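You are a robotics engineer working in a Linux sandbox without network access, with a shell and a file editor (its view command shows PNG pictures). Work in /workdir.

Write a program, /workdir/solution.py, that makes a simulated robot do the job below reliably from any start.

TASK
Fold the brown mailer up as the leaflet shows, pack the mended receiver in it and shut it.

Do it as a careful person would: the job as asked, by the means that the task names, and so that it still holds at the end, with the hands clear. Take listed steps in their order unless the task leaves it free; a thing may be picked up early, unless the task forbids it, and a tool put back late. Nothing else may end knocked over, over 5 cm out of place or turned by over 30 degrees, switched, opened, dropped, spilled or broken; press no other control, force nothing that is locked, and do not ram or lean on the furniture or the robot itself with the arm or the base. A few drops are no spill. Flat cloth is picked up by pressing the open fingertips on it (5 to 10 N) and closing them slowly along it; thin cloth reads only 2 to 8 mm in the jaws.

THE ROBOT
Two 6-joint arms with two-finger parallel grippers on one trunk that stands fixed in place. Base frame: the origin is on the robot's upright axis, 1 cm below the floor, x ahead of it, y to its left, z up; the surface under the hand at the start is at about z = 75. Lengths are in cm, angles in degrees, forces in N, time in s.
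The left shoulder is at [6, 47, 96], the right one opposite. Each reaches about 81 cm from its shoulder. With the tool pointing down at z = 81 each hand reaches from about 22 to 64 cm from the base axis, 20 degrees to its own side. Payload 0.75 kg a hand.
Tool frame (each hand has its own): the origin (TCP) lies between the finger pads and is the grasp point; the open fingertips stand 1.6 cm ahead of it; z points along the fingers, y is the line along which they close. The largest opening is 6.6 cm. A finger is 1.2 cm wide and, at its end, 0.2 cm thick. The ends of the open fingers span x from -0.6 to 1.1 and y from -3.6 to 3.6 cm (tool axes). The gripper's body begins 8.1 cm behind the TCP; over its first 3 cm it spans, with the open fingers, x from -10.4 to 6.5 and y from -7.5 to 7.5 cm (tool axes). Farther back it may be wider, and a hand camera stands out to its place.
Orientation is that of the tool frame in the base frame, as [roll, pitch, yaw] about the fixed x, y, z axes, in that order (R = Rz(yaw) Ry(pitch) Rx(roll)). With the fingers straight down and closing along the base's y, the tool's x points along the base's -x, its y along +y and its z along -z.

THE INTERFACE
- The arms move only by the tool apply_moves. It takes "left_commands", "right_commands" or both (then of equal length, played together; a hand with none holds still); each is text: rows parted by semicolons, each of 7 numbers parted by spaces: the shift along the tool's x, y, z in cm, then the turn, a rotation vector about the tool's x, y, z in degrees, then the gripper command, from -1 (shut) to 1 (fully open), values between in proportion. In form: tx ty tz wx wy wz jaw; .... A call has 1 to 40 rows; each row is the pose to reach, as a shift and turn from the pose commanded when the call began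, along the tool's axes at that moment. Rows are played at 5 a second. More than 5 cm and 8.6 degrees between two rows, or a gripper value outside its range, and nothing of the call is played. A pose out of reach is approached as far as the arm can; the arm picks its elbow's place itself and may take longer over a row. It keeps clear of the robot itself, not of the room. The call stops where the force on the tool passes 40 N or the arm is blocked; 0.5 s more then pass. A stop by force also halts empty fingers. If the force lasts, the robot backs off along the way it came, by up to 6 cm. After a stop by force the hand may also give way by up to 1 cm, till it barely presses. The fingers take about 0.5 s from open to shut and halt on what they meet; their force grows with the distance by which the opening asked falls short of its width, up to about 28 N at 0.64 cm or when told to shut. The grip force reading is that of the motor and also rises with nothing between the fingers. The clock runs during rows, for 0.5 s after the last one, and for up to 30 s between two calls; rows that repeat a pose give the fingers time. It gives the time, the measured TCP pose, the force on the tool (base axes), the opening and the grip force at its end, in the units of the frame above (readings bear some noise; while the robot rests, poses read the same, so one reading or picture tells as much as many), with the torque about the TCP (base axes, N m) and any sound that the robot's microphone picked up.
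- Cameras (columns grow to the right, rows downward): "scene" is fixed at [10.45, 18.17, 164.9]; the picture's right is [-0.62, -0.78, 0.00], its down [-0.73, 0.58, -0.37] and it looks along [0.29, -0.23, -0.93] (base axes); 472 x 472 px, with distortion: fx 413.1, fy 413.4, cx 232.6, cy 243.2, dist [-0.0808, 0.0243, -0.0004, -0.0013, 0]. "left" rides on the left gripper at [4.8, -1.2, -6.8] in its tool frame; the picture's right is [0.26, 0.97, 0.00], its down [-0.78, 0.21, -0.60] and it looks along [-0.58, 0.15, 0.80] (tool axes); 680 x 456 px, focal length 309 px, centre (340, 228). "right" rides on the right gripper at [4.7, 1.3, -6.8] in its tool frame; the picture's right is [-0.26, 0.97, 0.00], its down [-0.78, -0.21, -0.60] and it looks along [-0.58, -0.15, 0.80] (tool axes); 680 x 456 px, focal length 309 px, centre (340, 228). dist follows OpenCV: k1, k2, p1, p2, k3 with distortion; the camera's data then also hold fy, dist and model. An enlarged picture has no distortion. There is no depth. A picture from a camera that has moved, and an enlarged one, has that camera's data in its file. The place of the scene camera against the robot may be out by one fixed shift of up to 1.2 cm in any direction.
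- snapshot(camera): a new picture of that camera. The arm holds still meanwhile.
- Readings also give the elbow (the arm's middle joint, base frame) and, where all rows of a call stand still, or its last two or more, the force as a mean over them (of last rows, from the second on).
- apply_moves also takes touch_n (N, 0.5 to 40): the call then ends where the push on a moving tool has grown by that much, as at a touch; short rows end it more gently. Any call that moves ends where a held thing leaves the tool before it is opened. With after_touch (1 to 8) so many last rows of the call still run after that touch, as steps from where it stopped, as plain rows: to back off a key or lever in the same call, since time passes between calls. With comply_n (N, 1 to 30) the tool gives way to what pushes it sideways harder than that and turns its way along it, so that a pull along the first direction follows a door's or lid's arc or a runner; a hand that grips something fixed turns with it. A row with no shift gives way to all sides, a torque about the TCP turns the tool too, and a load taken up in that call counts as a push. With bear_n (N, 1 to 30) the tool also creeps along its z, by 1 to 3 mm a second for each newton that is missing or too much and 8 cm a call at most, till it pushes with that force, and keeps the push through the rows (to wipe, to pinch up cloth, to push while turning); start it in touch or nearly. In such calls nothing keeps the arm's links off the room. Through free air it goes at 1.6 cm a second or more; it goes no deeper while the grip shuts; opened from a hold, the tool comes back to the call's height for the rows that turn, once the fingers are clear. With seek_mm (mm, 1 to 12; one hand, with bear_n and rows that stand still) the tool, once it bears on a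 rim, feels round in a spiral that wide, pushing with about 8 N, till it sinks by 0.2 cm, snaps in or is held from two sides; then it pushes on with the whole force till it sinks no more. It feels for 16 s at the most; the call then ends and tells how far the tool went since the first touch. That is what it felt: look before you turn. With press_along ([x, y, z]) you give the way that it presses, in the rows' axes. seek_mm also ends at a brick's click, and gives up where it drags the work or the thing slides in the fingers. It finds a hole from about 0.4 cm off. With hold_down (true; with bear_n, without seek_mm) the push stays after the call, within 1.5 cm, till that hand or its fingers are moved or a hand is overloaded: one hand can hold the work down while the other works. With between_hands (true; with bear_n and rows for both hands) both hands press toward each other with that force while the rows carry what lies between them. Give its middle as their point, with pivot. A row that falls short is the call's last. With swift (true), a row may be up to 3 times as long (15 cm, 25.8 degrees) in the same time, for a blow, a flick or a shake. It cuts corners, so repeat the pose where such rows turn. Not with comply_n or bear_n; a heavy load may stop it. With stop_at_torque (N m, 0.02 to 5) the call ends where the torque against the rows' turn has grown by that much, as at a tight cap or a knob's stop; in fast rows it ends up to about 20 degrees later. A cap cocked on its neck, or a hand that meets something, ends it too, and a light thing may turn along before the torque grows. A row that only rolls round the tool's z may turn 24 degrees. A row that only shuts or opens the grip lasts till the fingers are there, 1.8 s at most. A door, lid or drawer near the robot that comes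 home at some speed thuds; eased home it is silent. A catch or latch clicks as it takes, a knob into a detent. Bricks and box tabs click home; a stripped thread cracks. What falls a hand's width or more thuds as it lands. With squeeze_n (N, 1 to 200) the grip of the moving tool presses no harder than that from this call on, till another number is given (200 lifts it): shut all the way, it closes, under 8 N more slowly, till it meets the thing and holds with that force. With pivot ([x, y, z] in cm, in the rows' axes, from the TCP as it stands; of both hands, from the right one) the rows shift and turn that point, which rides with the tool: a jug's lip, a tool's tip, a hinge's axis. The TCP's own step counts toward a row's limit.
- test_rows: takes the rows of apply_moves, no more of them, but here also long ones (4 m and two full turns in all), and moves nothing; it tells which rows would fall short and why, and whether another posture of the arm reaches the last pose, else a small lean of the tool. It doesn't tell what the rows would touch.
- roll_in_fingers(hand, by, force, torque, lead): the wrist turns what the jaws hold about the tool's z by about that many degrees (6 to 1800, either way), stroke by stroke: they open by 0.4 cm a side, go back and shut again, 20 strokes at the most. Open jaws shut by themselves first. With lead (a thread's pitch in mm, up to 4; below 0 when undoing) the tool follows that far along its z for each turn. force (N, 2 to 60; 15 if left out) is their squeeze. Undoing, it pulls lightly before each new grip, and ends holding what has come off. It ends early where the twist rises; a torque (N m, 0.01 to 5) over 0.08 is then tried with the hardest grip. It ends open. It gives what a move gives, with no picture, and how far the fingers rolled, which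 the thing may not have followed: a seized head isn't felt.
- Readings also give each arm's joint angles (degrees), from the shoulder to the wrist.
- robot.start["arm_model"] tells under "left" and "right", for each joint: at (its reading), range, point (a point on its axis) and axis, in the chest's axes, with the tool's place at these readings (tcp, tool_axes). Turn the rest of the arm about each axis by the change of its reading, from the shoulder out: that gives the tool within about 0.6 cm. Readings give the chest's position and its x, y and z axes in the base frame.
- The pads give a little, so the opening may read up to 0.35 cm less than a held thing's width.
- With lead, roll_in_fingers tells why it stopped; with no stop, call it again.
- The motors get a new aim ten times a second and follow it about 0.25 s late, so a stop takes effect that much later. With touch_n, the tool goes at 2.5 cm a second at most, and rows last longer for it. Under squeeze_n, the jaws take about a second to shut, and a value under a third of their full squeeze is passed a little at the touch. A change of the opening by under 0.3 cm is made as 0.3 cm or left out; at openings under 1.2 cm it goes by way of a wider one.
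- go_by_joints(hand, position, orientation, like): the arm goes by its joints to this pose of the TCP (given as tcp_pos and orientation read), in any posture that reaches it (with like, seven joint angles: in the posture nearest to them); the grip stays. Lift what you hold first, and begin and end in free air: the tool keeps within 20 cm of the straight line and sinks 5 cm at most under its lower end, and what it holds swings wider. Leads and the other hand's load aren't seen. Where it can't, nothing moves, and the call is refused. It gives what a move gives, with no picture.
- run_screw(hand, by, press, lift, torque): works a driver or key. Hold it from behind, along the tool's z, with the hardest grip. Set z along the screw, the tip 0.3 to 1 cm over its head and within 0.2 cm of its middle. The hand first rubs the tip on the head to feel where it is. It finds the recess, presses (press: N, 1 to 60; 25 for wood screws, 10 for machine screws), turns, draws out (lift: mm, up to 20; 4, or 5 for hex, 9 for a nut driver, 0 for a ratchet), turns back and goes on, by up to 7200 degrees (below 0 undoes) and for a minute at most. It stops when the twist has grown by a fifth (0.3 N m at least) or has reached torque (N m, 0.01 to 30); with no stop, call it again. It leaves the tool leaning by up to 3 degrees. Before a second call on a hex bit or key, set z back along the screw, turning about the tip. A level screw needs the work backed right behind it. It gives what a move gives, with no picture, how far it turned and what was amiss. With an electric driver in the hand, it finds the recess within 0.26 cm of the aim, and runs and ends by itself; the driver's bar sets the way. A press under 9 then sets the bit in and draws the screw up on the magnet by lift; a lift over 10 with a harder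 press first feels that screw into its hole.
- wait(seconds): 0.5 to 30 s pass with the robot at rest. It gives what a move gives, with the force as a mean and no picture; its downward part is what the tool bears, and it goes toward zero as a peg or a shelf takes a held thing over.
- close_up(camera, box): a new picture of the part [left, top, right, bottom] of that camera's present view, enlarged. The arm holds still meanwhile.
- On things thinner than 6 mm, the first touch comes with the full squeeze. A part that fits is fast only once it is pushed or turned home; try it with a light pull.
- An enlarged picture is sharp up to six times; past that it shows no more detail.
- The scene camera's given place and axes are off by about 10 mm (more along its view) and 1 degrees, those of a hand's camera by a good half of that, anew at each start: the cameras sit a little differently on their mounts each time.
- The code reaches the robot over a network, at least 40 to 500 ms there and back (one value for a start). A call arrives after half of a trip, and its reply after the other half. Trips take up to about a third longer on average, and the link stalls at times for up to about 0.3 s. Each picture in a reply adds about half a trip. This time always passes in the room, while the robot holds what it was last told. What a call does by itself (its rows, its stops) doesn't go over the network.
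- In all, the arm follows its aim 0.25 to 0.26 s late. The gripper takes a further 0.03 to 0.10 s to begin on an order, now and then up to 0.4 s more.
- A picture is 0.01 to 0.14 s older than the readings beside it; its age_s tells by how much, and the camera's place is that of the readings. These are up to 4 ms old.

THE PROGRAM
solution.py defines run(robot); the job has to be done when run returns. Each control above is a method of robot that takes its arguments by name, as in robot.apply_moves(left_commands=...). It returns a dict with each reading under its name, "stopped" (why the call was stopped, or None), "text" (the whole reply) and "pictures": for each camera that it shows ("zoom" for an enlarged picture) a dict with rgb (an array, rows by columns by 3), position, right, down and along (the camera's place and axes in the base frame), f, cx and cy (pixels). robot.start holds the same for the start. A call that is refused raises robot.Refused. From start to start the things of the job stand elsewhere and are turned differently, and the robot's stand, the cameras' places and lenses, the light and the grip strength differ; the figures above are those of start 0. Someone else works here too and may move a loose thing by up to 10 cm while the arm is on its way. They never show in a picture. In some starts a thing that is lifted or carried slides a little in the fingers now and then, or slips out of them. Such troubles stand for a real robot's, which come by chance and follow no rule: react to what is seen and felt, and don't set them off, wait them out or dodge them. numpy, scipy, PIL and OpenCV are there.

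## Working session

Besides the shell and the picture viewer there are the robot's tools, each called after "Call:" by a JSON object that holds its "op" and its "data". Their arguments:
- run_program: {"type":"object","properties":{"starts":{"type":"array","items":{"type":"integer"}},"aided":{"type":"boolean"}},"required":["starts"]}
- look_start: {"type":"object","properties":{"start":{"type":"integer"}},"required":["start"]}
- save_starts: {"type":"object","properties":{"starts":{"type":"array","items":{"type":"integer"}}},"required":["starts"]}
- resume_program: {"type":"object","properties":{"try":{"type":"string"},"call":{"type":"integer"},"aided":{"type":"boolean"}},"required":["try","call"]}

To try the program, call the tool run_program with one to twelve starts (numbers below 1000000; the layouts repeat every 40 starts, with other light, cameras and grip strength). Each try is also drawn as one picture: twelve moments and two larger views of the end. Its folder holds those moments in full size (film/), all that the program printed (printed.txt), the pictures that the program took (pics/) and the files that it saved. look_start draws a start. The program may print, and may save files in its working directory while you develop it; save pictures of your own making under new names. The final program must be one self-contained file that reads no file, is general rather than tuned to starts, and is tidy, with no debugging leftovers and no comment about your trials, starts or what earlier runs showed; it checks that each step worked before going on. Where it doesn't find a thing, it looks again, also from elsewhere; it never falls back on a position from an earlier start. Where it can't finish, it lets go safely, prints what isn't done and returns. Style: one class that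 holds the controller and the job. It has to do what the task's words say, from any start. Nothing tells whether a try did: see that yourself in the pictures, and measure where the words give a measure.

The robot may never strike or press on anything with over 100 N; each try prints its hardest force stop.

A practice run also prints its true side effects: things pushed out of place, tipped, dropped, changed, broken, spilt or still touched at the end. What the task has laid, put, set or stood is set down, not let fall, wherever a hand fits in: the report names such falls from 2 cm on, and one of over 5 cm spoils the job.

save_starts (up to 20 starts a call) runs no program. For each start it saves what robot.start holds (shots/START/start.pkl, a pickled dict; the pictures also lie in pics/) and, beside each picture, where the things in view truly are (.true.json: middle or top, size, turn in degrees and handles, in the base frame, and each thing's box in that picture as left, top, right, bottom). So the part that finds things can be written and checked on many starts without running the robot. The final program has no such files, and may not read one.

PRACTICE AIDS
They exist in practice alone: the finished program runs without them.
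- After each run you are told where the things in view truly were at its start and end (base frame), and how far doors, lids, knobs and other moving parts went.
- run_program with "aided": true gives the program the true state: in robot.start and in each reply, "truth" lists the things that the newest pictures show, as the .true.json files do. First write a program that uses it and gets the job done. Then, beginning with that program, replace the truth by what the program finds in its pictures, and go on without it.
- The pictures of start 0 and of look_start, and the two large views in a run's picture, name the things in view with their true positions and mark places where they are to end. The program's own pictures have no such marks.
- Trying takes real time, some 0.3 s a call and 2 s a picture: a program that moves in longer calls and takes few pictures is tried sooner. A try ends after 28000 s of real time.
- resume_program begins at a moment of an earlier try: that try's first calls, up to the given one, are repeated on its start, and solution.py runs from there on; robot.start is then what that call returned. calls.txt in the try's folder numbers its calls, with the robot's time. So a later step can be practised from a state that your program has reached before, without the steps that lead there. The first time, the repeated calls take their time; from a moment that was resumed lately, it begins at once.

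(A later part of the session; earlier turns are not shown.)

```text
truly, at the start (base frame, cm): brown mailer middle [36.5, 15.4, 73.3], turned -65.0 degrees; mended receiver middle [37.5, -19.5, 74.4], turned 55.0 degrees; brown mailer inside top [36.9, 15.6, 73.5], turned -65.0 degrees; brown mailer right front ear middle [33.8, 2.9, 73.3], turned to -0.0 degrees (shut 90.0, open 0.0); brown mailer left back ear middle [39.3, 27.9, 73.3], turned to 0.0 degrees (shut 90.0, open 0.0); brown mailer right inner wall middle [43.6, 0.1, 73.3], turned to -0.0 degrees (shut 90.0, open 0.0); brown mailer back wall middle [43.6, 18.7, 73.3], turned to -0.0 degrees (shut 90.0, open 0.0); brown mailer left lid wing middle [46.9, 30.2, 73.3], turned to 0.0 degrees (shut 90.0, open 0.0); brown mailer right wall top middle [42.3, 2.7, 73.3], turned to -0.0 degrees (shut 90.0, open 0.0); brown mailer right outer wall middle [41.1, 5.4, 73.3], turned to -0.0 degrees (shut 90.0, open 0.0); brown mailer lid middle [50.6, 21.8, 73.3], turned to -0.0 degrees (shut 90.0, open 0.0); brown mailer front wall middle [29.5, 12.2, 73.3], turned to 0.0 degrees (shut 90.0, open 0.0); brown mailer left outer wall middle [32.0, 25.4, 73.3], turned to -0.0 degrees (shut 90.0, open 0.0); brown mailer left wall top middle [30.7, 28.2, 73.3], turned to -0.0 degrees (shut 90.0, open 0.0); brown mailer left inner wall middle [29.5, 30.8, 73.3], turned to -0.0 degrees (shut 90.0, open 0.0); brown mailer tuck flap middle [57.2, 24.9, 73.3], turned to -0.0 degrees (shut 90.0, open 0.0)
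truly, at the end (base frame, cm): brown mailer left wall top middle [36.5, 12.4, 78.6], turned to 92.6 degrees (shut 90.0, open 0.0); brown mailer right wall top middle [37.0, -3.7, 78.6], turned to 93.0 degrees (shut 90.0, open 0.0); brown mailer left outer wall middle [36.5, 12.7, 76.0], turned to 89.5 degrees (shut 90.0, open 0.0); brown mailer right outer wall middle [37.1, -4.0, 76.0], turned to 89.5 degrees (shut 90.0, open 0.0); brown mailer left lid wing middle [36.6, 11.6, 76.5], turned to 88.8 degrees (shut 90.0, open 0.0); brown mailer right lid wing middle [37.1, -2.9, 76.5], turned to 88.8 degrees (shut 90.0, open 0.0); brown mailer left inner wall middle [36.5, 12.0, 76.0], turned to 86.7 degrees (shut 90.0, open 0.0); brown mailer right inner wall middle [37.0, -3.3, 76.0], turned to 86.2 degrees (shut 90.0, open 0.0); brown mailer lid middle [36.8, 4.3, 78.4], turned to 91.4 degrees (shut 90.0, open 0.0); brown mailer front wall middle [31.6, 4.2, 75.9], turned to 89.3 degrees (shut 90.0, open 0.0); brown mailer tuck flap middle [31.9, 4.2, 75.9], turned to 88.1 degrees (shut 90.0, open 0.0); brown mailer back wall middle [41.9, 4.5, 76.0], turned to 91.2 degrees (shut 90.0, open 0.0); racing wheel middle [31.7, -35.9, 76.8], turned -2.0 degrees; racing wheel middle [40.1, -36.1, 76.8], turned -2.0 degrees; wheel board middle [35.7, -39.4, 73.8], turned -92.0 degrees; racing wheel middle [31.5, -42.7, 76.8], turned 178.0 degrees
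truly, parts that move: brown mailer right front ear turns from 90 (shut) to 0 (open) degrees: -0 at the start, -37.9 to 149.9 on the way, 89.4 at the end; brown mailer left back ear turns from 90 (shut) to 0 (open) degrees: 0 at the start, -27.8 to 153.6 on the way, 89.4 at the end; brown mailer right inner wall turns from 90 (shut) to 0 (open) degrees: -0 at the start, -0 to 109.3 on the way, 86.2 at the end; brown mailer back wall turns from 90 (shut) to 0 (open) degrees: -0 at the start, -0 to 148.2 on the way, 91.2 at the end; brown mailer left lid wing turns from 90 (shut) to 0 (open) degrees: 0 at the start, -14.3 to 145.5 on the way, 88.8 at the end; brown mailer right wall top turns from 90 (shut) to 0 (open) degrees: -0 at the start, -0.5 to 98.2 on the way, 93 at the end; brown mailer right outer wall turns from 90 (shut) to 0 (open) degrees: -0 at the start, -0.1 to 90.3 on the way, 89.5 at the end; brown mailer lid turns from 90 (shut) to 0 (open) degrees: -0 at the start, -0 to 91.5 on the way, 91.4 at the end
The receiver is packed and the mailer is shut.

start 153: the program ran to its end; ended at 992 s after 349 calls; force stops 0; side effects: none; picture: runs/124_start153/film.png
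truly, at the start (base frame, cm): brown mailer middle [30.0, 5.4, 74.2], turned -77.0 degrees; mended receiver middle [51.8, -7.6, 75.2], turned -150.0 degrees; brown mailer inside top [30.4, 5.5, 74.3], turned -77.0 degrees; brown mailer right inner wall middle [33.8, -11.1, 74.2], turned to 0.0 degrees (shut 90.0, open 0.0); brown mailer right wall top middle [33.2, -8.2, 74.2], turned to -0.0 degrees (shut 90.0, open 0.0); brown mailer right outer wall middle [32.5, -5.3, 74.2], turned to -0.0 degrees (shut 90.0, open 0.0); brown mailer right front ear middle [24.9, -6.3, 74.2], turned to -0.0 degrees (shut 90.0, open 0.0); brown mailer left back ear middle [35.1, 17.1, 74.2], turned to 0.0 degrees (shut 90.0, open 0.0); brown mailer left outer wall middle [27.5, 16.1, 74.2], turned to -0.0 degrees (shut 90.0, open 0.0); brown mailer back wall middle [37.6, 7.2, 74.2], turned to -0.0 degrees (shut 90.0, open 0.0); brown mailer left wall top middle [26.8, 19.0, 74.2], turned to -0.0 degrees (shut 90.0, open 0.0); brown mailer right back ear middle [39.8, -2.8, 74.2], turned to 0.0 degrees (shut 90.0, open 0.0); brown mailer left inner wall middle [26.1, 21.8, 74.2], turned to -0.0 degrees (shut 90.0, open 0.0); brown mailer left lid wing middle [43.0, 17.8, 74.2], turned to 0.0 degrees (shut 90.0, open 0.0); brown mailer left front ear middle [20.2, 13.6, 74.2], turned to -0.0 degrees (shut 90.0, open 0.0); brown mailer lid middle [45.0, 8.9, 74.2], turned to -0.0 degrees (shut 90.0, open 0.0)
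truly, at the end (base frame, cm): brown mailer left wall top middle [36.9, 11.7, 79.5], turned to 90.3 degrees (shut 90.0, open 0.0); brown mailer right wall top middle [36.9, -4.3, 79.4], turned to 94.3 degrees (shut 90.0, open 0.0); brown mailer right outer wall middle [36.9, -4.7, 76.8], turned to 89.5 degrees (shut 90.0, open 0.0); brown mailer left outer wall middle [36.9, 12.1, 76.8], turned to 89.5 degrees (shut 90.0, open 0.0); brown mailer left lid wing middle [36.9, 10.9, 77.3], turned to 88.8 degrees (shut 90.0, open 0.0); brown mailer right lid wing middle [36.9, -3.5, 77.3], turned to 88.8 degrees (shut 90.0, open 0.0); brown mailer left inner wall middle [36.9, 11.3, 76.9], turned to 88.9 degrees (shut 90.0, open 0.0); brown mailer right inner wall middle [36.9, -3.9, 76.9], turned to 84.9 degrees (shut 90.0, open 0.0); brown mailer lid middle [36.9, 3.7, 79.2], turned to 91.4 degrees (shut 90.0, open 0.0); brown mailer front wall middle [31.7, 3.7, 76.8], turned to 89.3 degrees (shut 90.0, open 0.0); brown mailer tuck flap middle [32.0, 3.7, 76.7], turned to 88.0 degrees (shut 90.0, open 0.0); brown mailer back wall middle [42.0, 3.7, 76.8], turned to 91.2 degrees (shut 90.0, open 0.0); racing wheel middle [40.7, -38.5, 77.6], turned 7.0 degrees; racing wheel middle [49.0, -37.5, 77.6], turned 7.0 degrees; wheel board middle [45.2, -41.4, 74.6], turned -83.0 degrees; racing wheel middle [49.8, -44.2, 77.6], turned -173.0 degrees
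truly, parts that move: brown mailer right inner wall turns from 90 (shut) to 0 (open) degrees: 0 at the start, 0 to 102.1 on the way, 84.9 at the end; brown mailer right wall top turns from 90 (shut) to 0 (open) degrees: -0 at the start, -0.6 to 98.2 on the way, 94.3 at the end; brown mailer right outer wall turns from 90 (shut) to 0 (open) degrees: -0 at the start, -0 to 90.5 on the way, 89.5 at the end; brown mailer right front ear turns from 90 (shut) to 0 (open) degrees: -0 at the start, -27.9 to 151.8 on the way, 89.4 at the end; brown mailer left back ear turns from 90 (shut) to 0 (open) degrees: 0 at the start, -27.8 to 153.2 on the way, 89.4 at the end; brown mailer left outer wall turns from 90 (shut) to 0 (open) degrees: -0 at the start, -0 to 90.4 on the way, 89.5 at the end; brown mailer back wall turns from 90 (shut) to 0 (open) degrees: -0 at the start, -0 to 148 on the way, 91.2 at the end; brown mailer left wall top turns from 90 (shut) to 0 (open) degrees: -0 at the start, -0 to 98.3 on the way, 90.3 at the end
The receiver is packed and the mailer is shut.

start 154: the program ran to its end; ended at 994 s after 362 calls; force stops 0; side effects: none; picture: runs/124_start154/film.png
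truly, at the start (base frame, cm): brown mailer middle [34.2, 18.7, 73.6], turned -91.0 degrees; mended receiver middle [46.3, -6.1, 74.6], turned -15.0 degrees; brown mailer inside top [34.6, 18.7, 73.7], turned -91.0 degrees; brown mailer right inner wall middle [33.8, 1.8, 73.6], turned to -0.0 degrees (shut 90.0, open 0.0); brown mailer right wall top middle [33.9, 4.7, 73.6], turned to -0.0 degrees (shut 90.0, open 0.0); brown mailer right outer wall middle [34.0, 7.7, 73.6], turned to -0.0 degrees (shut 90.0, open 0.0); brown mailer right back ear middle [41.7, 8.3, 73.6], turned to 0.0 degrees (shut 90.0, open 0.0); brown mailer right front ear middle [26.3, 8.7, 73.6], turned to -0.0 degrees (shut 90.0, open 0.0); brown mailer right lid wing middle [49.5, 9.3, 73.6], turned to 0.0 degrees (shut 90.0, open 0.0); brown mailer left back ear middle [42.1, 28.8, 73.6], turned to 0.0 degrees (shut 90.0, open 0.0); brown mailer left outer wall middle [34.5, 29.7, 73.6], turned to -0.0 degrees (shut 90.0, open 0.0); brown mailer left wall top middle [34.5, 32.7, 73.6], turned to -0.0 degrees (shut 90.0, open 0.0); brown mailer left inner wall middle [34.6, 35.6, 73.6], turned to -0.0 degrees (shut 90.0, open 0.0); brown mailer left lid wing middle [49.9, 27.5, 73.6], turned to 0.0 degrees (shut 90.0, open 0.0); brown mailer back wall middle [42.0, 18.6, 73.6], turned to -0.0 degrees (shut 90.0, open 0.0); brown mailer front wall middle [26.5, 18.9, 73.6], turned to 0.0 degrees (shut 90.0, open 0.0)
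truly, at the end (base frame, cm): brown mailer right wall top middle [37.5, -5.2, 78.9], turned to 94.6 degrees (shut 90.0, open 0.0); brown mailer left wall top middle [36.7, 10.8, 78.9], turned to 81.5 degrees (shut 90.0, open 0.0); brown mailer right outer wall middle [37.5, -5.5, 76.3], turned to 89.5 degrees (shut 90.0, open 0.0); brown mailer left outer wall middle [36.7, 11.2, 76.3], turned to 89.5 degrees (shut 90.0, open 0.0); brown mailer right lid wing middle [37.5, -4.4, 76.7], turned to 88.8 degrees (shut 90.0, open 0.0); brown mailer left lid wing middle [36.8, 10.1, 76.7], turned to 88.8 degrees (shut 90.0, open 0.0); brown mailer right inner wall middle [37.5, -4.8, 76.3], turned to 84.6 degrees (shut 90.0, open 0.0); brown mailer left inner wall middle [36.7, 10.5, 76.4], turned to 97.6 degrees (shut 90.0, open 0.0); brown mailer lid middle [37.1, 2.8, 78.7], turned to 91.5 degrees (shut 90.0, open 0.0); racing wheel middle [39.9, -34.4, 77.0], turned 2.0 degrees; brown mailer front wall middle [31.9, 2.6, 76.2], turned to 89.3 degrees (shut 90.0, open 0.0); racing wheel middle [31.5, -34.7, 77.0], turned 2.0 degrees; brown mailer tuck flap middle [32.2, 2.6, 76.1], turned to 88.0 degrees (shut 90.0, open 0.0); brown mailer back wall middle [42.2, 3.1, 76.3], turned to 91.2 degrees (shut 90.0, open 0.0); wheel board middle [35.7, -37.9, 74.0], turned -88.0 degrees; car battery middle [52.4, -33.1, 74.5], turned -88.0 degrees
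truly, parts that move: brown mailer right inner wall turns from 90 (shut) to 0 (open) degrees: -0 at the start, -0 to 108.8 on the way, 84.6 at the end; brown mailer right wall top turns from 90 (shut) to 0 (open) degrees: -0 at the start, -0.6 to 98.2 on the way, 94.6 at the end; brown mailer right outer wall turns from 90 (shut) to 0 (open) degrees: -0 at the start, -0 to 90.4 on the way, 89.5 at the end; brown mailer right back ear turns from 90 (shut) to 0 (open) degrees: 0 at the start, -27.8 to 150.8 on the way, 89.4 at the end; brown mailer right front ear turns from 90 (shut) to 0 (open) degrees: -0 at the start, -38.6 to 151.8 on the way, 89.4 at the end; brown mailer right lid wing turns from 90 (shut) to 0 (open) degrees: 0 at the start, 0 to 147.2 on the way, 88.8 at the end; brown mailer left back ear turns from 90 (shut) to 0 (open) degrees: 0 at the start, -27.8 to 149.6 on the way, 89.5 at the end; brown mailer left outer wall turns from 90 (shut) to 0 (open) degrees: -0 at the start, -0 to 90.4 on the way, 89.5 at the end
The receiver is packed and the mailer is shut.

start 155: the program ran to its end; ended at 1084 s after 361 calls; force stops 0; side effects: none; picture: runs/124_start155/film.png
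truly, at the start (base frame, cm): brown mailer middle [30.4, 10.5, 73.6], turned -104.0 degrees; mended receiver middle [43.8, -16.4, 74.6], turned 59.0 degrees; brown mailer inside top [30.8, 10.4, 73.7], turned -104.0 degrees; brown mailer right inner wall middle [26.2, -5.9, 73.6], turned to -0.0 degrees (shut 90.0, open 0.0); brown mailer right back ear middle [35.2, -1.3, 73.6], turned to 0.0 degrees (shut 90.0, open 0.0); brown mailer right wall top middle [26.9, -3.1, 73.6], turned to -0.0 degrees (shut 90.0, open 0.0); brown mailer right outer wall middle [27.6, -0.2, 73.6], turned to -0.0 degrees (shut 90.0, open 0.0); brown mailer right lid wing middle [43.1, -2.2, 73.6], turned to 0.0 degrees (shut 90.0, open 0.0); brown mailer left outer wall middle [33.1, 21.1, 73.6], turned to -0.0 degrees (shut 90.0, open 0.0); brown mailer right front ear middle [20.4, 2.5, 73.6], turned to -0.0 degrees (shut 90.0, open 0.0); brown mailer left front ear middle [25.5, 22.3, 73.6], turned to -0.0 degrees (shut 90.0, open 0.0); brown mailer left wall top middle [33.9, 24.0, 73.6], turned to -0.0 degrees (shut 90.0, open 0.0); brown mailer front wall middle [22.8, 12.4, 73.6], turned to 0.0 degrees (shut 90.0, open 0.0); brown mailer left inner wall middle [34.6, 26.8, 73.6], turned to -0.0 degrees (shut 90.0, open 0.0); brown mailer back wall middle [37.9, 8.5, 73.6], turned to -0.0 degrees (shut 90.0, open 0.0); brown mailer left back ear middle [40.3, 18.5, 73.6], turned to 0.0 degrees (shut 90.0, open 0.0)
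truly, at the end (base frame, cm): brown mailer left wall top middle [37.4, 11.9, 78.9], turned to 91.6 degrees (shut 90.0, open 0.0); brown mailer right wall top middle [37.3, -4.1, 78.9], turned to 86.1 degrees (shut 90.0, open 0.0); brown mailer left outer wall middle [37.4, 12.3, 76.3], turned to 89.5 degrees (shut 90.0, open 0.0); brown mailer right outer wall middle [37.2, -4.4, 76.3], turned to 89.5 degrees (shut 90.0, open 0.0); brown mailer left lid wing middle [37.5, 11.1, 76.7], turned to 88.8 degrees (shut 90.0, open 0.0); brown mailer right lid wing middle [37.3, -3.3, 76.7], turned to 88.8 degrees (shut 90.0, open 0.0); brown mailer left inner wall middle [37.4, 11.5, 76.3], turned to 87.6 degrees (shut 90.0, open 0.0); brown mailer right inner wall middle [37.3, -3.7, 76.4], turned to 93.1 degrees (shut 90.0, open 0.0); brown mailer lid middle [37.4, 3.9, 78.6], turned to 91.5 degrees (shut 90.0, open 0.0); brown mailer front wall middle [32.1, 4.0, 76.2], turned to 89.3 degrees (shut 90.0, open 0.0); brown mailer tuck flap middle [32.4, 4.0, 76.1], turned to 88.0 degrees (shut 90.0, open 0.0); brown mailer back wall middle [42.4, 3.9, 76.2], turned to 91.2 degrees (shut 90.0, open 0.0); racing wheel middle [34.8, -40.8, 77.0], turned 5.0 degrees; racing wheel middle [43.2, -40.1, 77.0], turned 5.0 degrees; wheel board middle [39.2, -43.9, 74.0], turned -85.0 degrees; car battery middle [55.7, -38.2, 74.5], turned -85.0 degrees
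truly, parts that move: brown mailer right inner wall turns from 90 (shut) to 0 (open) degrees: -0 at the start, -0 to 108.6 on the way, 93.1 at the end; brown mailer right back ear turns from 90 (shut) to 0 (open) degrees: 0 at the start, -30.1 to 152.7 on the way, 89.4 at the end; brown mailer right wall top turns from 90 (shut) to 0 (open) degrees: -0 at the start, -0.7 to 98.2 on the way, 86.1 at the end; brown mailer right outer wall turns from 90 (shut) to 0 (open) degrees: -0 at the start, -0 to 90.5 on the way, 89.5 at the end; brown mailer right lid wing turns from 90 (shut) to 0 (open) degrees: 0 at the start, 0 to 146.5 on the way, 88.8 at the end; brown mailer left outer wall turns from 90 (shut) to 0 (open) degrees: -0 at the start, -0 to 90.4 on the way, 89.5 at the end; brown mailer right front ear turns from 90 (shut) to 0 (open) degrees: -0 at the start, -42 to 149.6 on the way, 89.4 at the end; brown mailer left front ear turns from 90 (shut) to 0 (open) degrees: -0 at the start, -42 to 149.5 on the way, 89.4 at the end
The receiver is packed and the mailer is shut.
```

Call:
{"op": "run_program", "data": {"starts": [156,157,158,159,160,161,162,163,164,165,166,167]}}

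```text
start 156: the program ran to its end; ended at 1188 s after 391 calls; force stops 0; side effects: none; picture: runs/125_start156/film.png
truly, at the start (base frame, cm): brown mailer middle [33.0, -4.8, 73.9], turned -61.0 degrees; mended receiver middle [31.1, -33.4, 75.0], turned 8.0 degrees; brown mailer inside top [33.4, -4.6, 74.1], turned -61.0 degrees; racing wheel middle [37.0, -45.1, 77.4], turned -3.0 degrees; car battery middle [49.6, -45.0, 74.9], turned -93.0 degrees; racing wheel middle [36.7, -51.9, 77.4], turned 177.0 degrees; brown mailer left outer wall middle [27.7, 4.9, 73.9], turned to -0.0 degrees (shut 90.0, open 0.0); racing wheel middle [28.6, -44.7, 77.4], turned -3.0 degrees; battery strap middle [49.6, -51.8, 74.5], turned -93.0 degrees; brown mailer left front ear middle [21.4, 0.5, 73.9], turned to -0.0 degrees (shut 90.0, open 0.0); brown mailer front wall middle [26.2, -8.5, 73.9], turned to 0.0 degrees (shut 90.0, open 0.0); brown mailer left wall top middle [26.3, 7.5, 73.9], turned to -0.0 degrees (shut 90.0, open 0.0); brown mailer left back ear middle [34.8, 7.9, 73.9], turned to 0.0 degrees (shut 90.0, open 0.0); brown mailer back wall middle [39.9, -1.0, 73.9], turned to -0.0 degrees (shut 90.0, open 0.0); brown mailer left inner wall middle [24.9, 10.1, 73.9], turned to -0.0 degrees (shut 90.0, open 0.0); brown mailer right inner wall middle [41.2, -19.6, 73.9], turned to -0.0 degrees (shut 90.0, open 0.0)
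truly, at the end (base frame, cm): brown mailer left wall top middle [37.4, 11.9, 79.3], turned to 80.5 degrees (shut 90.0, open 0.0); brown mailer right wall top middle [37.5, -4.1, 79.2], turned to 86.2 degrees (shut 90.0, open 0.0); brown mailer right outer wall middle [37.5, -4.5, 76.6], turned to 89.5 degrees (shut 90.0, open 0.0); brown mailer left outer wall middle [37.4, 12.2, 76.6], turned to 89.5 degrees (shut 90.0, open 0.0); brown mailer left lid wing middle [37.4, 11.1, 77.1], turned to 88.8 degrees (shut 90.0, open 0.0); brown mailer right lid wing middle [37.6, -3.3, 77.1], turned to 88.8 degrees (shut 90.0, open 0.0); brown mailer left inner wall middle [37.4, 11.5, 76.8], turned to 98.6 degrees (shut 90.0, open 0.0); brown mailer right inner wall middle [37.5, -3.8, 76.7], turned to 93.0 degrees (shut 90.0, open 0.0); brown mailer lid middle [37.5, 3.9, 79.0], turned to 91.5 degrees (shut 90.0, open 0.0); brown mailer front wall middle [32.2, 3.8, 76.5], turned to 89.3 degrees (shut 90.0, open 0.0); brown mailer tuck flap middle [32.5, 3.8, 76.4], turned to 88.0 degrees (shut 90.0, open 0.0); brown mailer back wall middle [42.5, 3.9, 76.6], turned to 91.2 degrees (shut 90.0, open 0.0); racing wheel middle [37.0, -45.1, 77.4], turned -3.0 degrees; racing wheel middle [28.6, -44.7, 77.4], turned -3.0 degrees; car battery middle [49.6, -45.0, 74.9], turned -93.0 degrees; leaflet middle [70.8, -0.7, 87.0], turned -93.0 degrees
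truly, parts that move: brown mailer left outer wall turns from 90 (shut) to 0 (open) degrees: -0 at the start, -0 to 90.4 on the way, 89.5 at the end; brown mailer left front ear turns from 90 (shut) to 0 (open) degrees: -0 at the start, -41.7 to 146.5 on the way, 89.4 at the end; brown mailer front wall turns from 90 (shut) to 0 (open) degrees: 0 at the start, 0 to 150 on the way, 89.3 at the end; brown mailer left wall top turns from 90 (shut) to 0 (open) degrees: -0 at the start, -0.1 to 98.4 on the way, 80.5 at the end; brown mailer left back ear turns from 90 (shut) to 0 (open) degrees: 0 at the start, -30.1 to 151 on the way, 89.5 at the end; brown mailer back wall turns from 90 (shut) to 0 (open) degrees: -0 at the start, -0 to 148.8 on the way, 91.2 at the end; brown mailer left inner wall turns from 90 (shut) to 0 (open) degrees: -0 at the start, -0 to 110.1 on the way, 98.6 at the end; brown mailer right inner wall turns from 90 (shut) to 0 (open) degrees: -0 at the start, -0 to 109.2 on the way, 93 at the end
The receiver is packed and the mailer is shut.

start 157: the program ran to its end; ended at 991 s after 358 calls; force stops 0; side effects: none; picture: runs/125_start157/film.png
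truly, at the start (base frame, cm): brown mailer middle [36.2, 15.5, 73.6], turned -114.0 degrees; mended receiver middle [43.6, -10.4, 74.7], turned 179.0 degrees; brown mailer inside top [36.5, 15.3, 73.8], turned -114.0 degrees; brown mailer right inner wall middle [29.2, 0.1, 73.6], turned to -0.0 degrees (shut 90.0, open 0.0); brown mailer right wall top middle [30.4, 2.8, 73.6], turned to -0.0 degrees (shut 90.0, open 0.0); brown mailer right back ear middle [38.9, 3.0, 73.6], turned to 0.0 degrees (shut 90.0, open 0.0); brown mailer right outer wall middle [31.6, 5.5, 73.6], turned to -0.0 degrees (shut 90.0, open 0.0); brown mailer right lid wing middle [46.6, 0.8, 73.6], turned to 0.0 degrees (shut 90.0, open 0.0); brown mailer right front ear middle [25.0, 9.3, 73.6], turned to -0.0 degrees (shut 90.0, open 0.0); brown mailer back wall middle [43.3, 12.3, 73.6], turned to -0.0 degrees (shut 90.0, open 0.0); brown mailer lid middle [50.3, 9.1, 73.6], turned to -0.0 degrees (shut 90.0, open 0.0); brown mailer left front ear middle [33.4, 28.0, 73.6], turned to -0.0 degrees (shut 90.0, open 0.0); brown mailer front wall middle [29.1, 18.7, 73.6], turned to 0.0 degrees (shut 90.0, open 0.0); brown mailer left wall top middle [41.9, 28.3, 73.6], turned to -0.0 degrees (shut 90.0, open 0.0); brown mailer left outer wall middle [40.7, 25.5, 73.6], turned to -0.0 degrees (shut 90.0, open 0.0); brown mailer left inner wall middle [43.1, 30.9, 73.6], turned to -0.0 degrees (shut 90.0, open 0.0)
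truly, at the end (base frame, cm): brown mailer left wall top middle [36.7, 11.4, 79.0], turned to 81.7 degrees (shut 90.0, open 0.0); brown mailer right wall top middle [36.5, -4.6, 78.9], turned to 92.4 degrees (shut 90.0, open 0.0); brown mailer left outer wall middle [36.7, 11.8, 76.3], turned to 89.5 degrees (shut 90.0, open 0.0); brown mailer right outer wall middle [36.5, -4.9, 76.3], turned to 89.5 degrees (shut 90.0, open 0.0); brown mailer left lid wing middle [36.8, 10.7, 76.8], turned to 88.8 degrees (shut 90.0, open 0.0); brown mailer right lid wing middle [36.6, -3.8, 76.8], turned to 88.8 degrees (shut 90.0, open 0.0); brown mailer left inner wall middle [36.7, 11.1, 76.4], turned to 97.5 degrees (shut 90.0, open 0.0); brown mailer right inner wall middle [36.5, -4.2, 76.3], turned to 86.8 degrees (shut 90.0, open 0.0); brown mailer lid middle [36.7, 3.4, 78.7], turned to 91.5 degrees (shut 90.0, open 0.0); racing wheel middle [34.9, -32.8, 77.1], turned -2.0 degrees; racing wheel middle [43.3, -33.1, 77.1], turned -2.0 degrees; brown mailer front wall middle [31.4, 3.5, 76.2], turned to 89.3 degrees (shut 90.0, open 0.0); brown mailer tuck flap middle [31.7, 3.5, 76.2], turned to 88.0 degrees (shut 90.0, open 0.0); brown mailer back wall middle [41.7, 3.4, 76.3], turned to 91.2 degrees (shut 90.0, open 0.0); wheel board middle [38.9, -36.3, 74.1], turned -92.0 degrees; racing wheel middle [43.1, -39.9, 77.1], turned 178.0 degrees
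truly, parts that move: brown mailer right inner wall turns from 90 (shut) to 0 (open) degrees: -0 at the start, -0 to 108.5 on the way, 86.8 at the end; brown mailer right wall top turns from 90 (shut) to 0 (open) degrees: -0 at the start, -0.5 to 98.1 on the way, 92.4 at the end; brown mailer right back ear turns from 90 (shut) to 0 (open) degrees: 0 at the start, -33.4 to 154.4 on the way, 89.4 at the end; brown mailer right outer wall turns from 90 (shut) to 0 (open) degrees: -0 at the start, -0 to 90.4 on the way, 89.5 at the end; brown mailer right lid wing turns from 90 (shut) to 0 (open) degrees: 0 at the start, 0 to 151.5 on the way, 88.8 at the end; brown mailer right front ear turns from 90 (shut) to 0 (open) degrees: -0 at the start, -27.9 to 153.4 on the way, 89.4 at the end; brown mailer back wall turns from 90 (shut) to 0 (open) degrees: -0 at the start, -0 to 149.5 on the way, 91.2 at the end; brown mailer lid turns from 90 (shut) to 0 (open) degrees: -0 at the start, -1.8 to 91.5 on the way, 91.5 at the end
The receiver is packed and the mailer is shut.

start 158: the program ran to its end; ended at 1063 s after 357 calls; force stops 0; side effects: none; picture: runs/125_start158/film.png
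truly, at the start (base frame, cm): brown mailer middle [29.7, 4.7, 75.1], turned -62.0 degrees; mended receiver middle [53.3, -17.3, 76.2], turned -106.0 degrees; brown mailer inside top [30.0, 4.9, 75.3], turned -62.0 degrees; brown mailer back wall middle [36.6, 8.4, 75.1], turned to -0.0 degrees (shut 90.0, open 0.0); brown mailer left back ear middle [31.7, 17.3, 75.1], turned to 0.0 degrees (shut 90.0, open 0.0); brown mailer lid middle [43.3, 11.9, 75.1], turned to -0.0 degrees (shut 90.0, open 0.0); brown mailer left outer wall middle [24.5, 14.4, 75.1], turned to -0.0 degrees (shut 90.0, open 0.0); brown mailer left lid wing middle [39.1, 20.0, 75.1], turned to 0.0 degrees (shut 90.0, open 0.0); brown mailer left wall top middle [23.1, 17.1, 75.1], turned to -0.0 degrees (shut 90.0, open 0.0); brown mailer right back ear middle [41.2, -0.8, 75.1], turned to 0.0 degrees (shut 90.0, open 0.0); brown mailer front wall middle [22.8, 1.1, 75.1], turned to 0.0 degrees (shut 90.0, open 0.0); brown mailer right outer wall middle [34.8, -5.0, 75.1], turned to -0.0 degrees (shut 90.0, open 0.0); brown mailer right lid wing middle [47.6, 3.9, 75.1], turned to 0.0 degrees (shut 90.0, open 0.0); brown mailer left inner wall middle [21.8, 19.6, 75.1], turned to -0.0 degrees (shut 90.0, open 0.0); brown mailer left front ear middle [18.1, 10.2, 75.1], turned to -0.0 degrees (shut 90.0, open 0.0); brown mailer tuck flap middle [49.7, 15.3, 75.1], turned to -0.0 degrees (shut 90.0, open 0.0)
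truly, at the end (base frame, cm): brown mailer right wall top middle [36.8, -4.8, 80.4], turned to 89.3 degrees (shut 90.0, open 0.0); brown mailer left wall top middle [37.1, 11.2, 80.4], turned to 89.6 degrees (shut 90.0, open 0.0); brown mailer right outer wall middle [36.8, -5.2, 77.8], turned to 89.5 degrees (shut 90.0, open 0.0); brown mailer left outer wall middle [37.2, 11.5, 77.8], turned to 89.5 degrees (shut 90.0, open 0.0); brown mailer right lid wing middle [36.9, -4.1, 78.3], turned to 88.8 degrees (shut 90.0, open 0.0); brown mailer left lid wing middle [37.2, 10.4, 78.3], turned to 88.8 degrees (shut 90.0, open 0.0); brown mailer right inner wall middle [36.8, -4.5, 77.9], turned to 89.9 degrees (shut 90.0, open 0.0); brown mailer left inner wall middle [37.1, 10.8, 77.9], turned to 89.7 degrees (shut 90.0, open 0.0); brown mailer lid middle [37.0, 3.2, 80.2], turned to 91.5 degrees (shut 90.0, open 0.0); brown mailer front wall middle [31.8, 3.3, 77.8], turned to 89.3 degrees (shut 90.0, open 0.0); brown mailer tuck flap middle [32.1, 3.3, 77.7], turned to 88.0 degrees (shut 90.0, open 0.0); brown mailer back wall middle [42.1, 3.1, 77.8], turned to 91.2 degrees (shut 90.0, open 0.0); racing wheel middle [36.9, -44.8, 78.6], turned 4.0 degrees; racing wheel middle [45.3, -44.2, 78.6], turned 4.0 degrees; wheel board middle [41.3, -47.9, 75.6], turned -86.0 degrees; car battery middle [57.8, -42.5, 76.1], turned -86.0 degrees
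truly, parts that move: brown mailer back wall turns from 90 (shut) to 0 (open) degrees: -0 at the start, -0 to 141.4 on the way, 91.2 at the end; brown mailer left back ear turns from 90 (shut) to 0 (open) degrees: 0 at the start, -27.8 to 150.1 on the way, 89.4 at the end; brown mailer lid turns from 90 (shut) to 0 (open) degrees: -0 at the start, -0.1 to 91.5 on the way, 91.5 at the end; brown mailer left outer wall turns from 90 (shut) to 0 (open) degrees: -0 at the start, -0 to 90.4 on the way, 89.5 at the end; brown mailer left lid wing turns from 90 (shut) to 0 (open) degrees: 0 at the start, -14.4 to 145 on the way, 88.8 at the end; brown mailer left wall top turns from 90 (shut) to 0 (open) degrees: -0 at the start, -0 to 98.3 on the way, 89.6 at the end; brown mailer right back ear turns from 90 (shut) to 0 (open) degrees: 0 at the start, -27.8 to 152.3 on the way, 89.4 at the end; brown mailer front wall turns from 90 (shut) to 0 (open) degrees: 0 at the start, 0 to 147.2 on the way, 89.3 at the end
The receiver is packed and the mailer is shut.

start 159: the program ran to its end; ended at 1083 s after 375 calls; force stops 0; side effects: none; picture: runs/125_start159/film.png
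truly, at the start (base frame, cm): brown mailer middle [29.7, 3.2, 73.2], turned -62.0 degrees; mended receiver middle [25.8, -26.8, 74.3], turned 46.0 degrees; brown mailer inside top [30.0, 3.4, 73.4], turned -62.0 degrees; brown mailer left back ear middle [31.7, 15.8, 73.2], turned to 0.0 degrees (shut 90.0, open 0.0); brown mailer back wall middle [36.6, 6.9, 73.2], turned to -0.0 degrees (shut 90.0, open 0.0); brown mailer left lid wing middle [39.1, 18.5, 73.2], turned to 0.0 degrees (shut 90.0, open 0.0); brown mailer left outer wall middle [24.5, 12.9, 73.2], turned to -0.0 degrees (shut 90.0, open 0.0); brown mailer lid middle [43.3, 10.4, 73.2], turned to -0.0 degrees (shut 90.0, open 0.0); brown mailer left wall top middle [23.1, 15.6, 73.2], turned to -0.0 degrees (shut 90.0, open 0.0); brown mailer left inner wall middle [21.8, 18.1, 73.2], turned to -0.0 degrees (shut 90.0, open 0.0); brown mailer right back ear middle [41.3, -2.2, 73.2], turned to 0.0 degrees (shut 90.0, open 0.0); brown mailer left front ear middle [18.1, 8.7, 73.2], turned to -0.0 degrees (shut 90.0, open 0.0); brown mailer front wall middle [22.8, -0.4, 73.2], turned to 0.0 degrees (shut 90.0, open 0.0); brown mailer tuck flap middle [49.8, 13.8, 73.2], turned to -0.0 degrees (shut 90.0, open 0.0); brown mailer right lid wing middle [47.7, 2.4, 73.2], turned to 0.0 degrees (shut 90.0, open 0.0); brown mailer right outer wall middle [34.8, -6.5, 73.2], turned to -0.0 degrees (shut 90.0, open 0.0)
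truly, at the end (base frame, cm): brown mailer right wall top middle [37.5, -4.3, 78.5], turned to 94.5 degrees (shut 90.0, open 0.0); brown mailer left wall top middle [37.6, 11.8, 78.5], turned to 90.6 degrees (shut 90.0, open 0.0); brown mailer right outer wall middle [37.5, -4.6, 75.9], turned to 89.5 degrees (shut 90.0, open 0.0); brown mailer left outer wall middle [37.6, 12.1, 75.9], turned to 89.5 degrees (shut 90.0, open 0.0); brown mailer right lid wing middle [37.6, -3.5, 76.4], turned to 88.8 degrees (shut 90.0, open 0.0); brown mailer right inner wall middle [37.5, -3.9, 75.9], turned to 84.7 degrees (shut 90.0, open 0.0); brown mailer left lid wing middle [37.6, 11.0, 76.4], turned to 88.8 degrees (shut 90.0, open 0.0); brown mailer left inner wall middle [37.6, 11.4, 76.0], turned to 88.6 degrees (shut 90.0, open 0.0); brown mailer lid middle [37.6, 3.7, 78.3], turned to 91.5 degrees (shut 90.0, open 0.0); brown mailer front wall middle [32.4, 3.8, 75.8], turned to 89.3 degrees (shut 90.0, open 0.0); brown mailer tuck flap middle [32.7, 3.8, 75.8], turned to 88.0 degrees (shut 90.0, open 0.0); brown mailer back wall middle [42.6, 3.7, 75.9], turned to 91.2 degrees (shut 90.0, open 0.0); racing wheel middle [35.8, -46.8, 76.7], turned -4.0 degrees; racing wheel middle [27.4, -46.3, 76.7], turned -4.0 degrees; leaflet middle [70.4, -3.0, 86.3], turned -94.0 degrees; car battery middle [48.4, -46.9, 74.2], turned -94.0 degrees
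truly, parts that move: brown mailer left back ear turns from 90 (shut) to 0 (open) degrees: 0 at the start, -28.4 to 151.8 on the way, 89.4 at the end; brown mailer back wall turns from 90 (shut) to 0 (open) degrees: -0 at the start, -0 to 148.4 on the way, 91.2 at the end; brown mailer left lid wing turns from 90 (shut) to 0 (open) degrees: 0 at the start, -16.7 to 147 on the way, 88.8 at the end; brown mailer left outer wall turns from 90 (shut) to 0 (open) degrees: -0 at the start, -0 to 90.4 on the way, 89.5 at the end; brown mailer lid turns from 90 (shut) to 0 (open) degrees: -0 at the start, -0 to 91.5 on the way, 91.5 at the end; brown mailer left wall top turns from 90 (shut) to 0 (open) degrees: -0 at the start, -0 to 98.5 on the way, 90.6 at the end; brown mailer left inner wall turns from 90 (shut) to 0 (open) degrees: -0 at the start, -0 to 109.3 on the way, 88.6 at the end; brown mailer right back ear turns from 90 (shut) to 0 (open) degrees: 0 at the start, -28.4 to 153.9 on the way, 89.4 at the end
The receiver is packed and the mailer is shut.

start 160: the program ran to its end; ended at 956 s after 343 calls; force stops 0; side effects: none; picture: runs/125_start160/film.png
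truly, at the start (base frame, cm): brown mailer middle [34.0, 9.1, 75.0], turned -118.0 degrees; mended receiver middle [32.1, -18.1, 76.0], turned -156.0 degrees; brown mailer inside top [34.4, 8.9, 75.1], turned -118.0 degrees; brown mailer right lid wing middle [43.4, -6.3, 75.0], turned to 0.0 degrees (shut 90.0, open 0.0); brown mailer right back ear middle [35.9, -3.5, 75.0], turned to 0.0 degrees (shut 90.0, open 0.0); brown mailer right inner wall middle [26.0, -5.8, 75.0], turned to -0.0 degrees (shut 90.0, open 0.0); brown mailer right wall top middle [27.4, -3.2, 75.0], turned to -0.0 degrees (shut 90.0, open 0.0); brown mailer right outer wall middle [28.8, -0.6, 75.0], turned to -0.0 degrees (shut 90.0, open 0.0); brown mailer lid middle [47.6, 1.8, 75.0], turned to -0.0 degrees (shut 90.0, open 0.0); brown mailer tuck flap middle [54.0, -1.7, 75.0], turned to -0.0 degrees (shut 90.0, open 0.0); brown mailer back wall middle [40.9, 5.4, 75.0], turned to -0.0 degrees (shut 90.0, open 0.0); racing wheel middle [37.7, -38.5, 78.4], turned -6.0 degrees; racing wheel middle [29.4, -37.6, 78.4], turned -6.0 degrees; brown mailer front wall middle [27.2, 12.8, 75.0], turned to 0.0 degrees (shut 90.0, open 0.0); brown mailer left front ear middle [32.1, 21.7, 75.0], turned to -0.0 degrees (shut 90.0, open 0.0); brown mailer right front ear middle [22.4, 3.8, 75.0], turned to -0.0 degrees (shut 90.0, open 0.0)
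truly, at the end (base frame, cm): brown mailer left wall top middle [37.6, 12.2, 80.3], turned to 86.7 degrees (shut 90.0, open 0.0); brown mailer right wall top middle [37.8, -3.8, 80.3], turned to 85.0 degrees (shut 90.0, open 0.0); brown mailer left outer wall middle [37.6, 12.5, 77.6], turned to 89.5 degrees (shut 90.0, open 0.0); brown mailer right outer wall middle [37.8, -4.2, 77.6], turned to 89.5 degrees (shut 90.0, open 0.0); brown mailer left lid wing middle [37.6, 11.4, 78.1], turned to 88.8 degrees (shut 90.0, open 0.0); brown mailer right lid wing middle [37.8, -3.0, 78.1], turned to 88.8 degrees (shut 90.0, open 0.0); brown mailer left inner wall middle [37.6, 11.8, 77.7], turned to 92.5 degrees (shut 90.0, open 0.0); brown mailer right inner wall middle [37.7, -3.4, 77.8], turned to 94.2 degrees (shut 90.0, open 0.0); brown mailer lid middle [37.7, 4.2, 80.0], turned to 91.4 degrees (shut 90.0, open 0.0); brown mailer front wall middle [32.5, 4.1, 77.6], turned to 89.2 degrees (shut 90.0, open 0.0); brown mailer tuck flap middle [32.8, 4.1, 77.5], turned to 88.1 degrees (shut 90.0, open 0.0); brown mailer back wall middle [42.8, 4.2, 77.6], turned to 91.2 degrees (shut 90.0, open 0.0); racing wheel middle [37.7, -38.5, 78.4], turned -6.0 degrees; racing wheel middle [29.4, -37.6, 78.4], turned -6.0 degrees; wheel board middle [33.1, -41.4, 75.4], turned -96.0 degrees; car battery middle [50.3, -39.0, 75.9], turned -96.0 degrees
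truly, parts that move: brown mailer right lid wing turns from 90 (shut) to 0 (open) degrees: 0 at the start, 0 to 149.5 on the way, 88.8 at the end; brown mailer right back ear turns from 90 (shut) to 0 (open) degrees: 0 at the start, -29.7 to 152.4 on the way, 89.4 at the end; brown mailer right inner wall turns from 90 (shut) to 0 (open) degrees: -0 at the start, -0 to 109.3 on the way, 94.2 at the end; brown mailer right wall top turns from 90 (shut) to 0 (open) degrees: -0 at the start, -0.5 to 98.2 on the way, 85 at the end; brown mailer right outer wall turns from 90 (shut) to 0 (open) degrees: -0 at the start, -0 to 90.4 on the way, 89.5 at the end; brown mailer lid turns from 90 (shut) to 0 (open) degrees: -0 at the start, -0 to 91.4 on the way, 91.4 at the end; brown mailer tuck flap turns from 90 (shut) to 0 (open) degrees: -0 at the start, -0.2 to 119.9 on the way, 88.1 at the end; brown mailer back wall turns from 90 (shut) to 0 (open) degrees: -0 at the start, -0 to 148.7 on the way, 91.2 at the end
The receiver is packed and the mailer is shut.

start 161: the program ran to its end; ended at 969 s after 351 calls; force stops 0; side effects: none; picture: runs/125_start161/film.png
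truly, at the start (base frame, cm): brown mailer middle [32.6, 17.2, 74.1], turned -103.0 degrees; mended receiver middle [38.2, -9.8, 75.2], turned -24.0 degrees; brown mailer inside top [33.0, 17.1, 74.3], turned -103.0 degrees; brown mailer left wall top middle [35.6, 30.8, 74.1], turned to -0.0 degrees (shut 90.0, open 0.0); brown mailer left outer wall middle [35.0, 27.9, 74.1], turned to -0.0 degrees (shut 90.0, open 0.0); brown mailer left inner wall middle [36.3, 33.6, 74.1], turned to -0.0 degrees (shut 90.0, open 0.0); brown mailer left back ear middle [42.3, 25.5, 74.1], turned to 0.0 degrees (shut 90.0, open 0.0); brown mailer left front ear middle [27.3, 28.8, 74.1], turned to -0.0 degrees (shut 90.0, open 0.0); brown mailer left lid wing middle [49.7, 22.7, 74.1], turned to 0.0 degrees (shut 90.0, open 0.0); brown mailer back wall middle [40.2, 15.5, 74.1], turned to -0.0 degrees (shut 90.0, open 0.0); brown mailer front wall middle [25.0, 18.8, 74.1], turned to 0.0 degrees (shut 90.0, open 0.0); brown mailer right inner wall middle [29.0, 0.7, 74.1], turned to -0.0 degrees (shut 90.0, open 0.0); brown mailer right wall top middle [29.6, 3.5, 74.1], turned to -0.0 degrees (shut 90.0, open 0.0); brown mailer lid middle [47.7, 13.8, 74.1], turned to -0.0 degrees (shut 90.0, open 0.0); brown mailer right outer wall middle [30.2, 6.4, 74.1], turned to -0.0 degrees (shut 90.0, open 0.0); brown mailer right back ear middle [37.9, 5.5, 74.1], turned to 0.0 degrees (shut 90.0, open 0.0)
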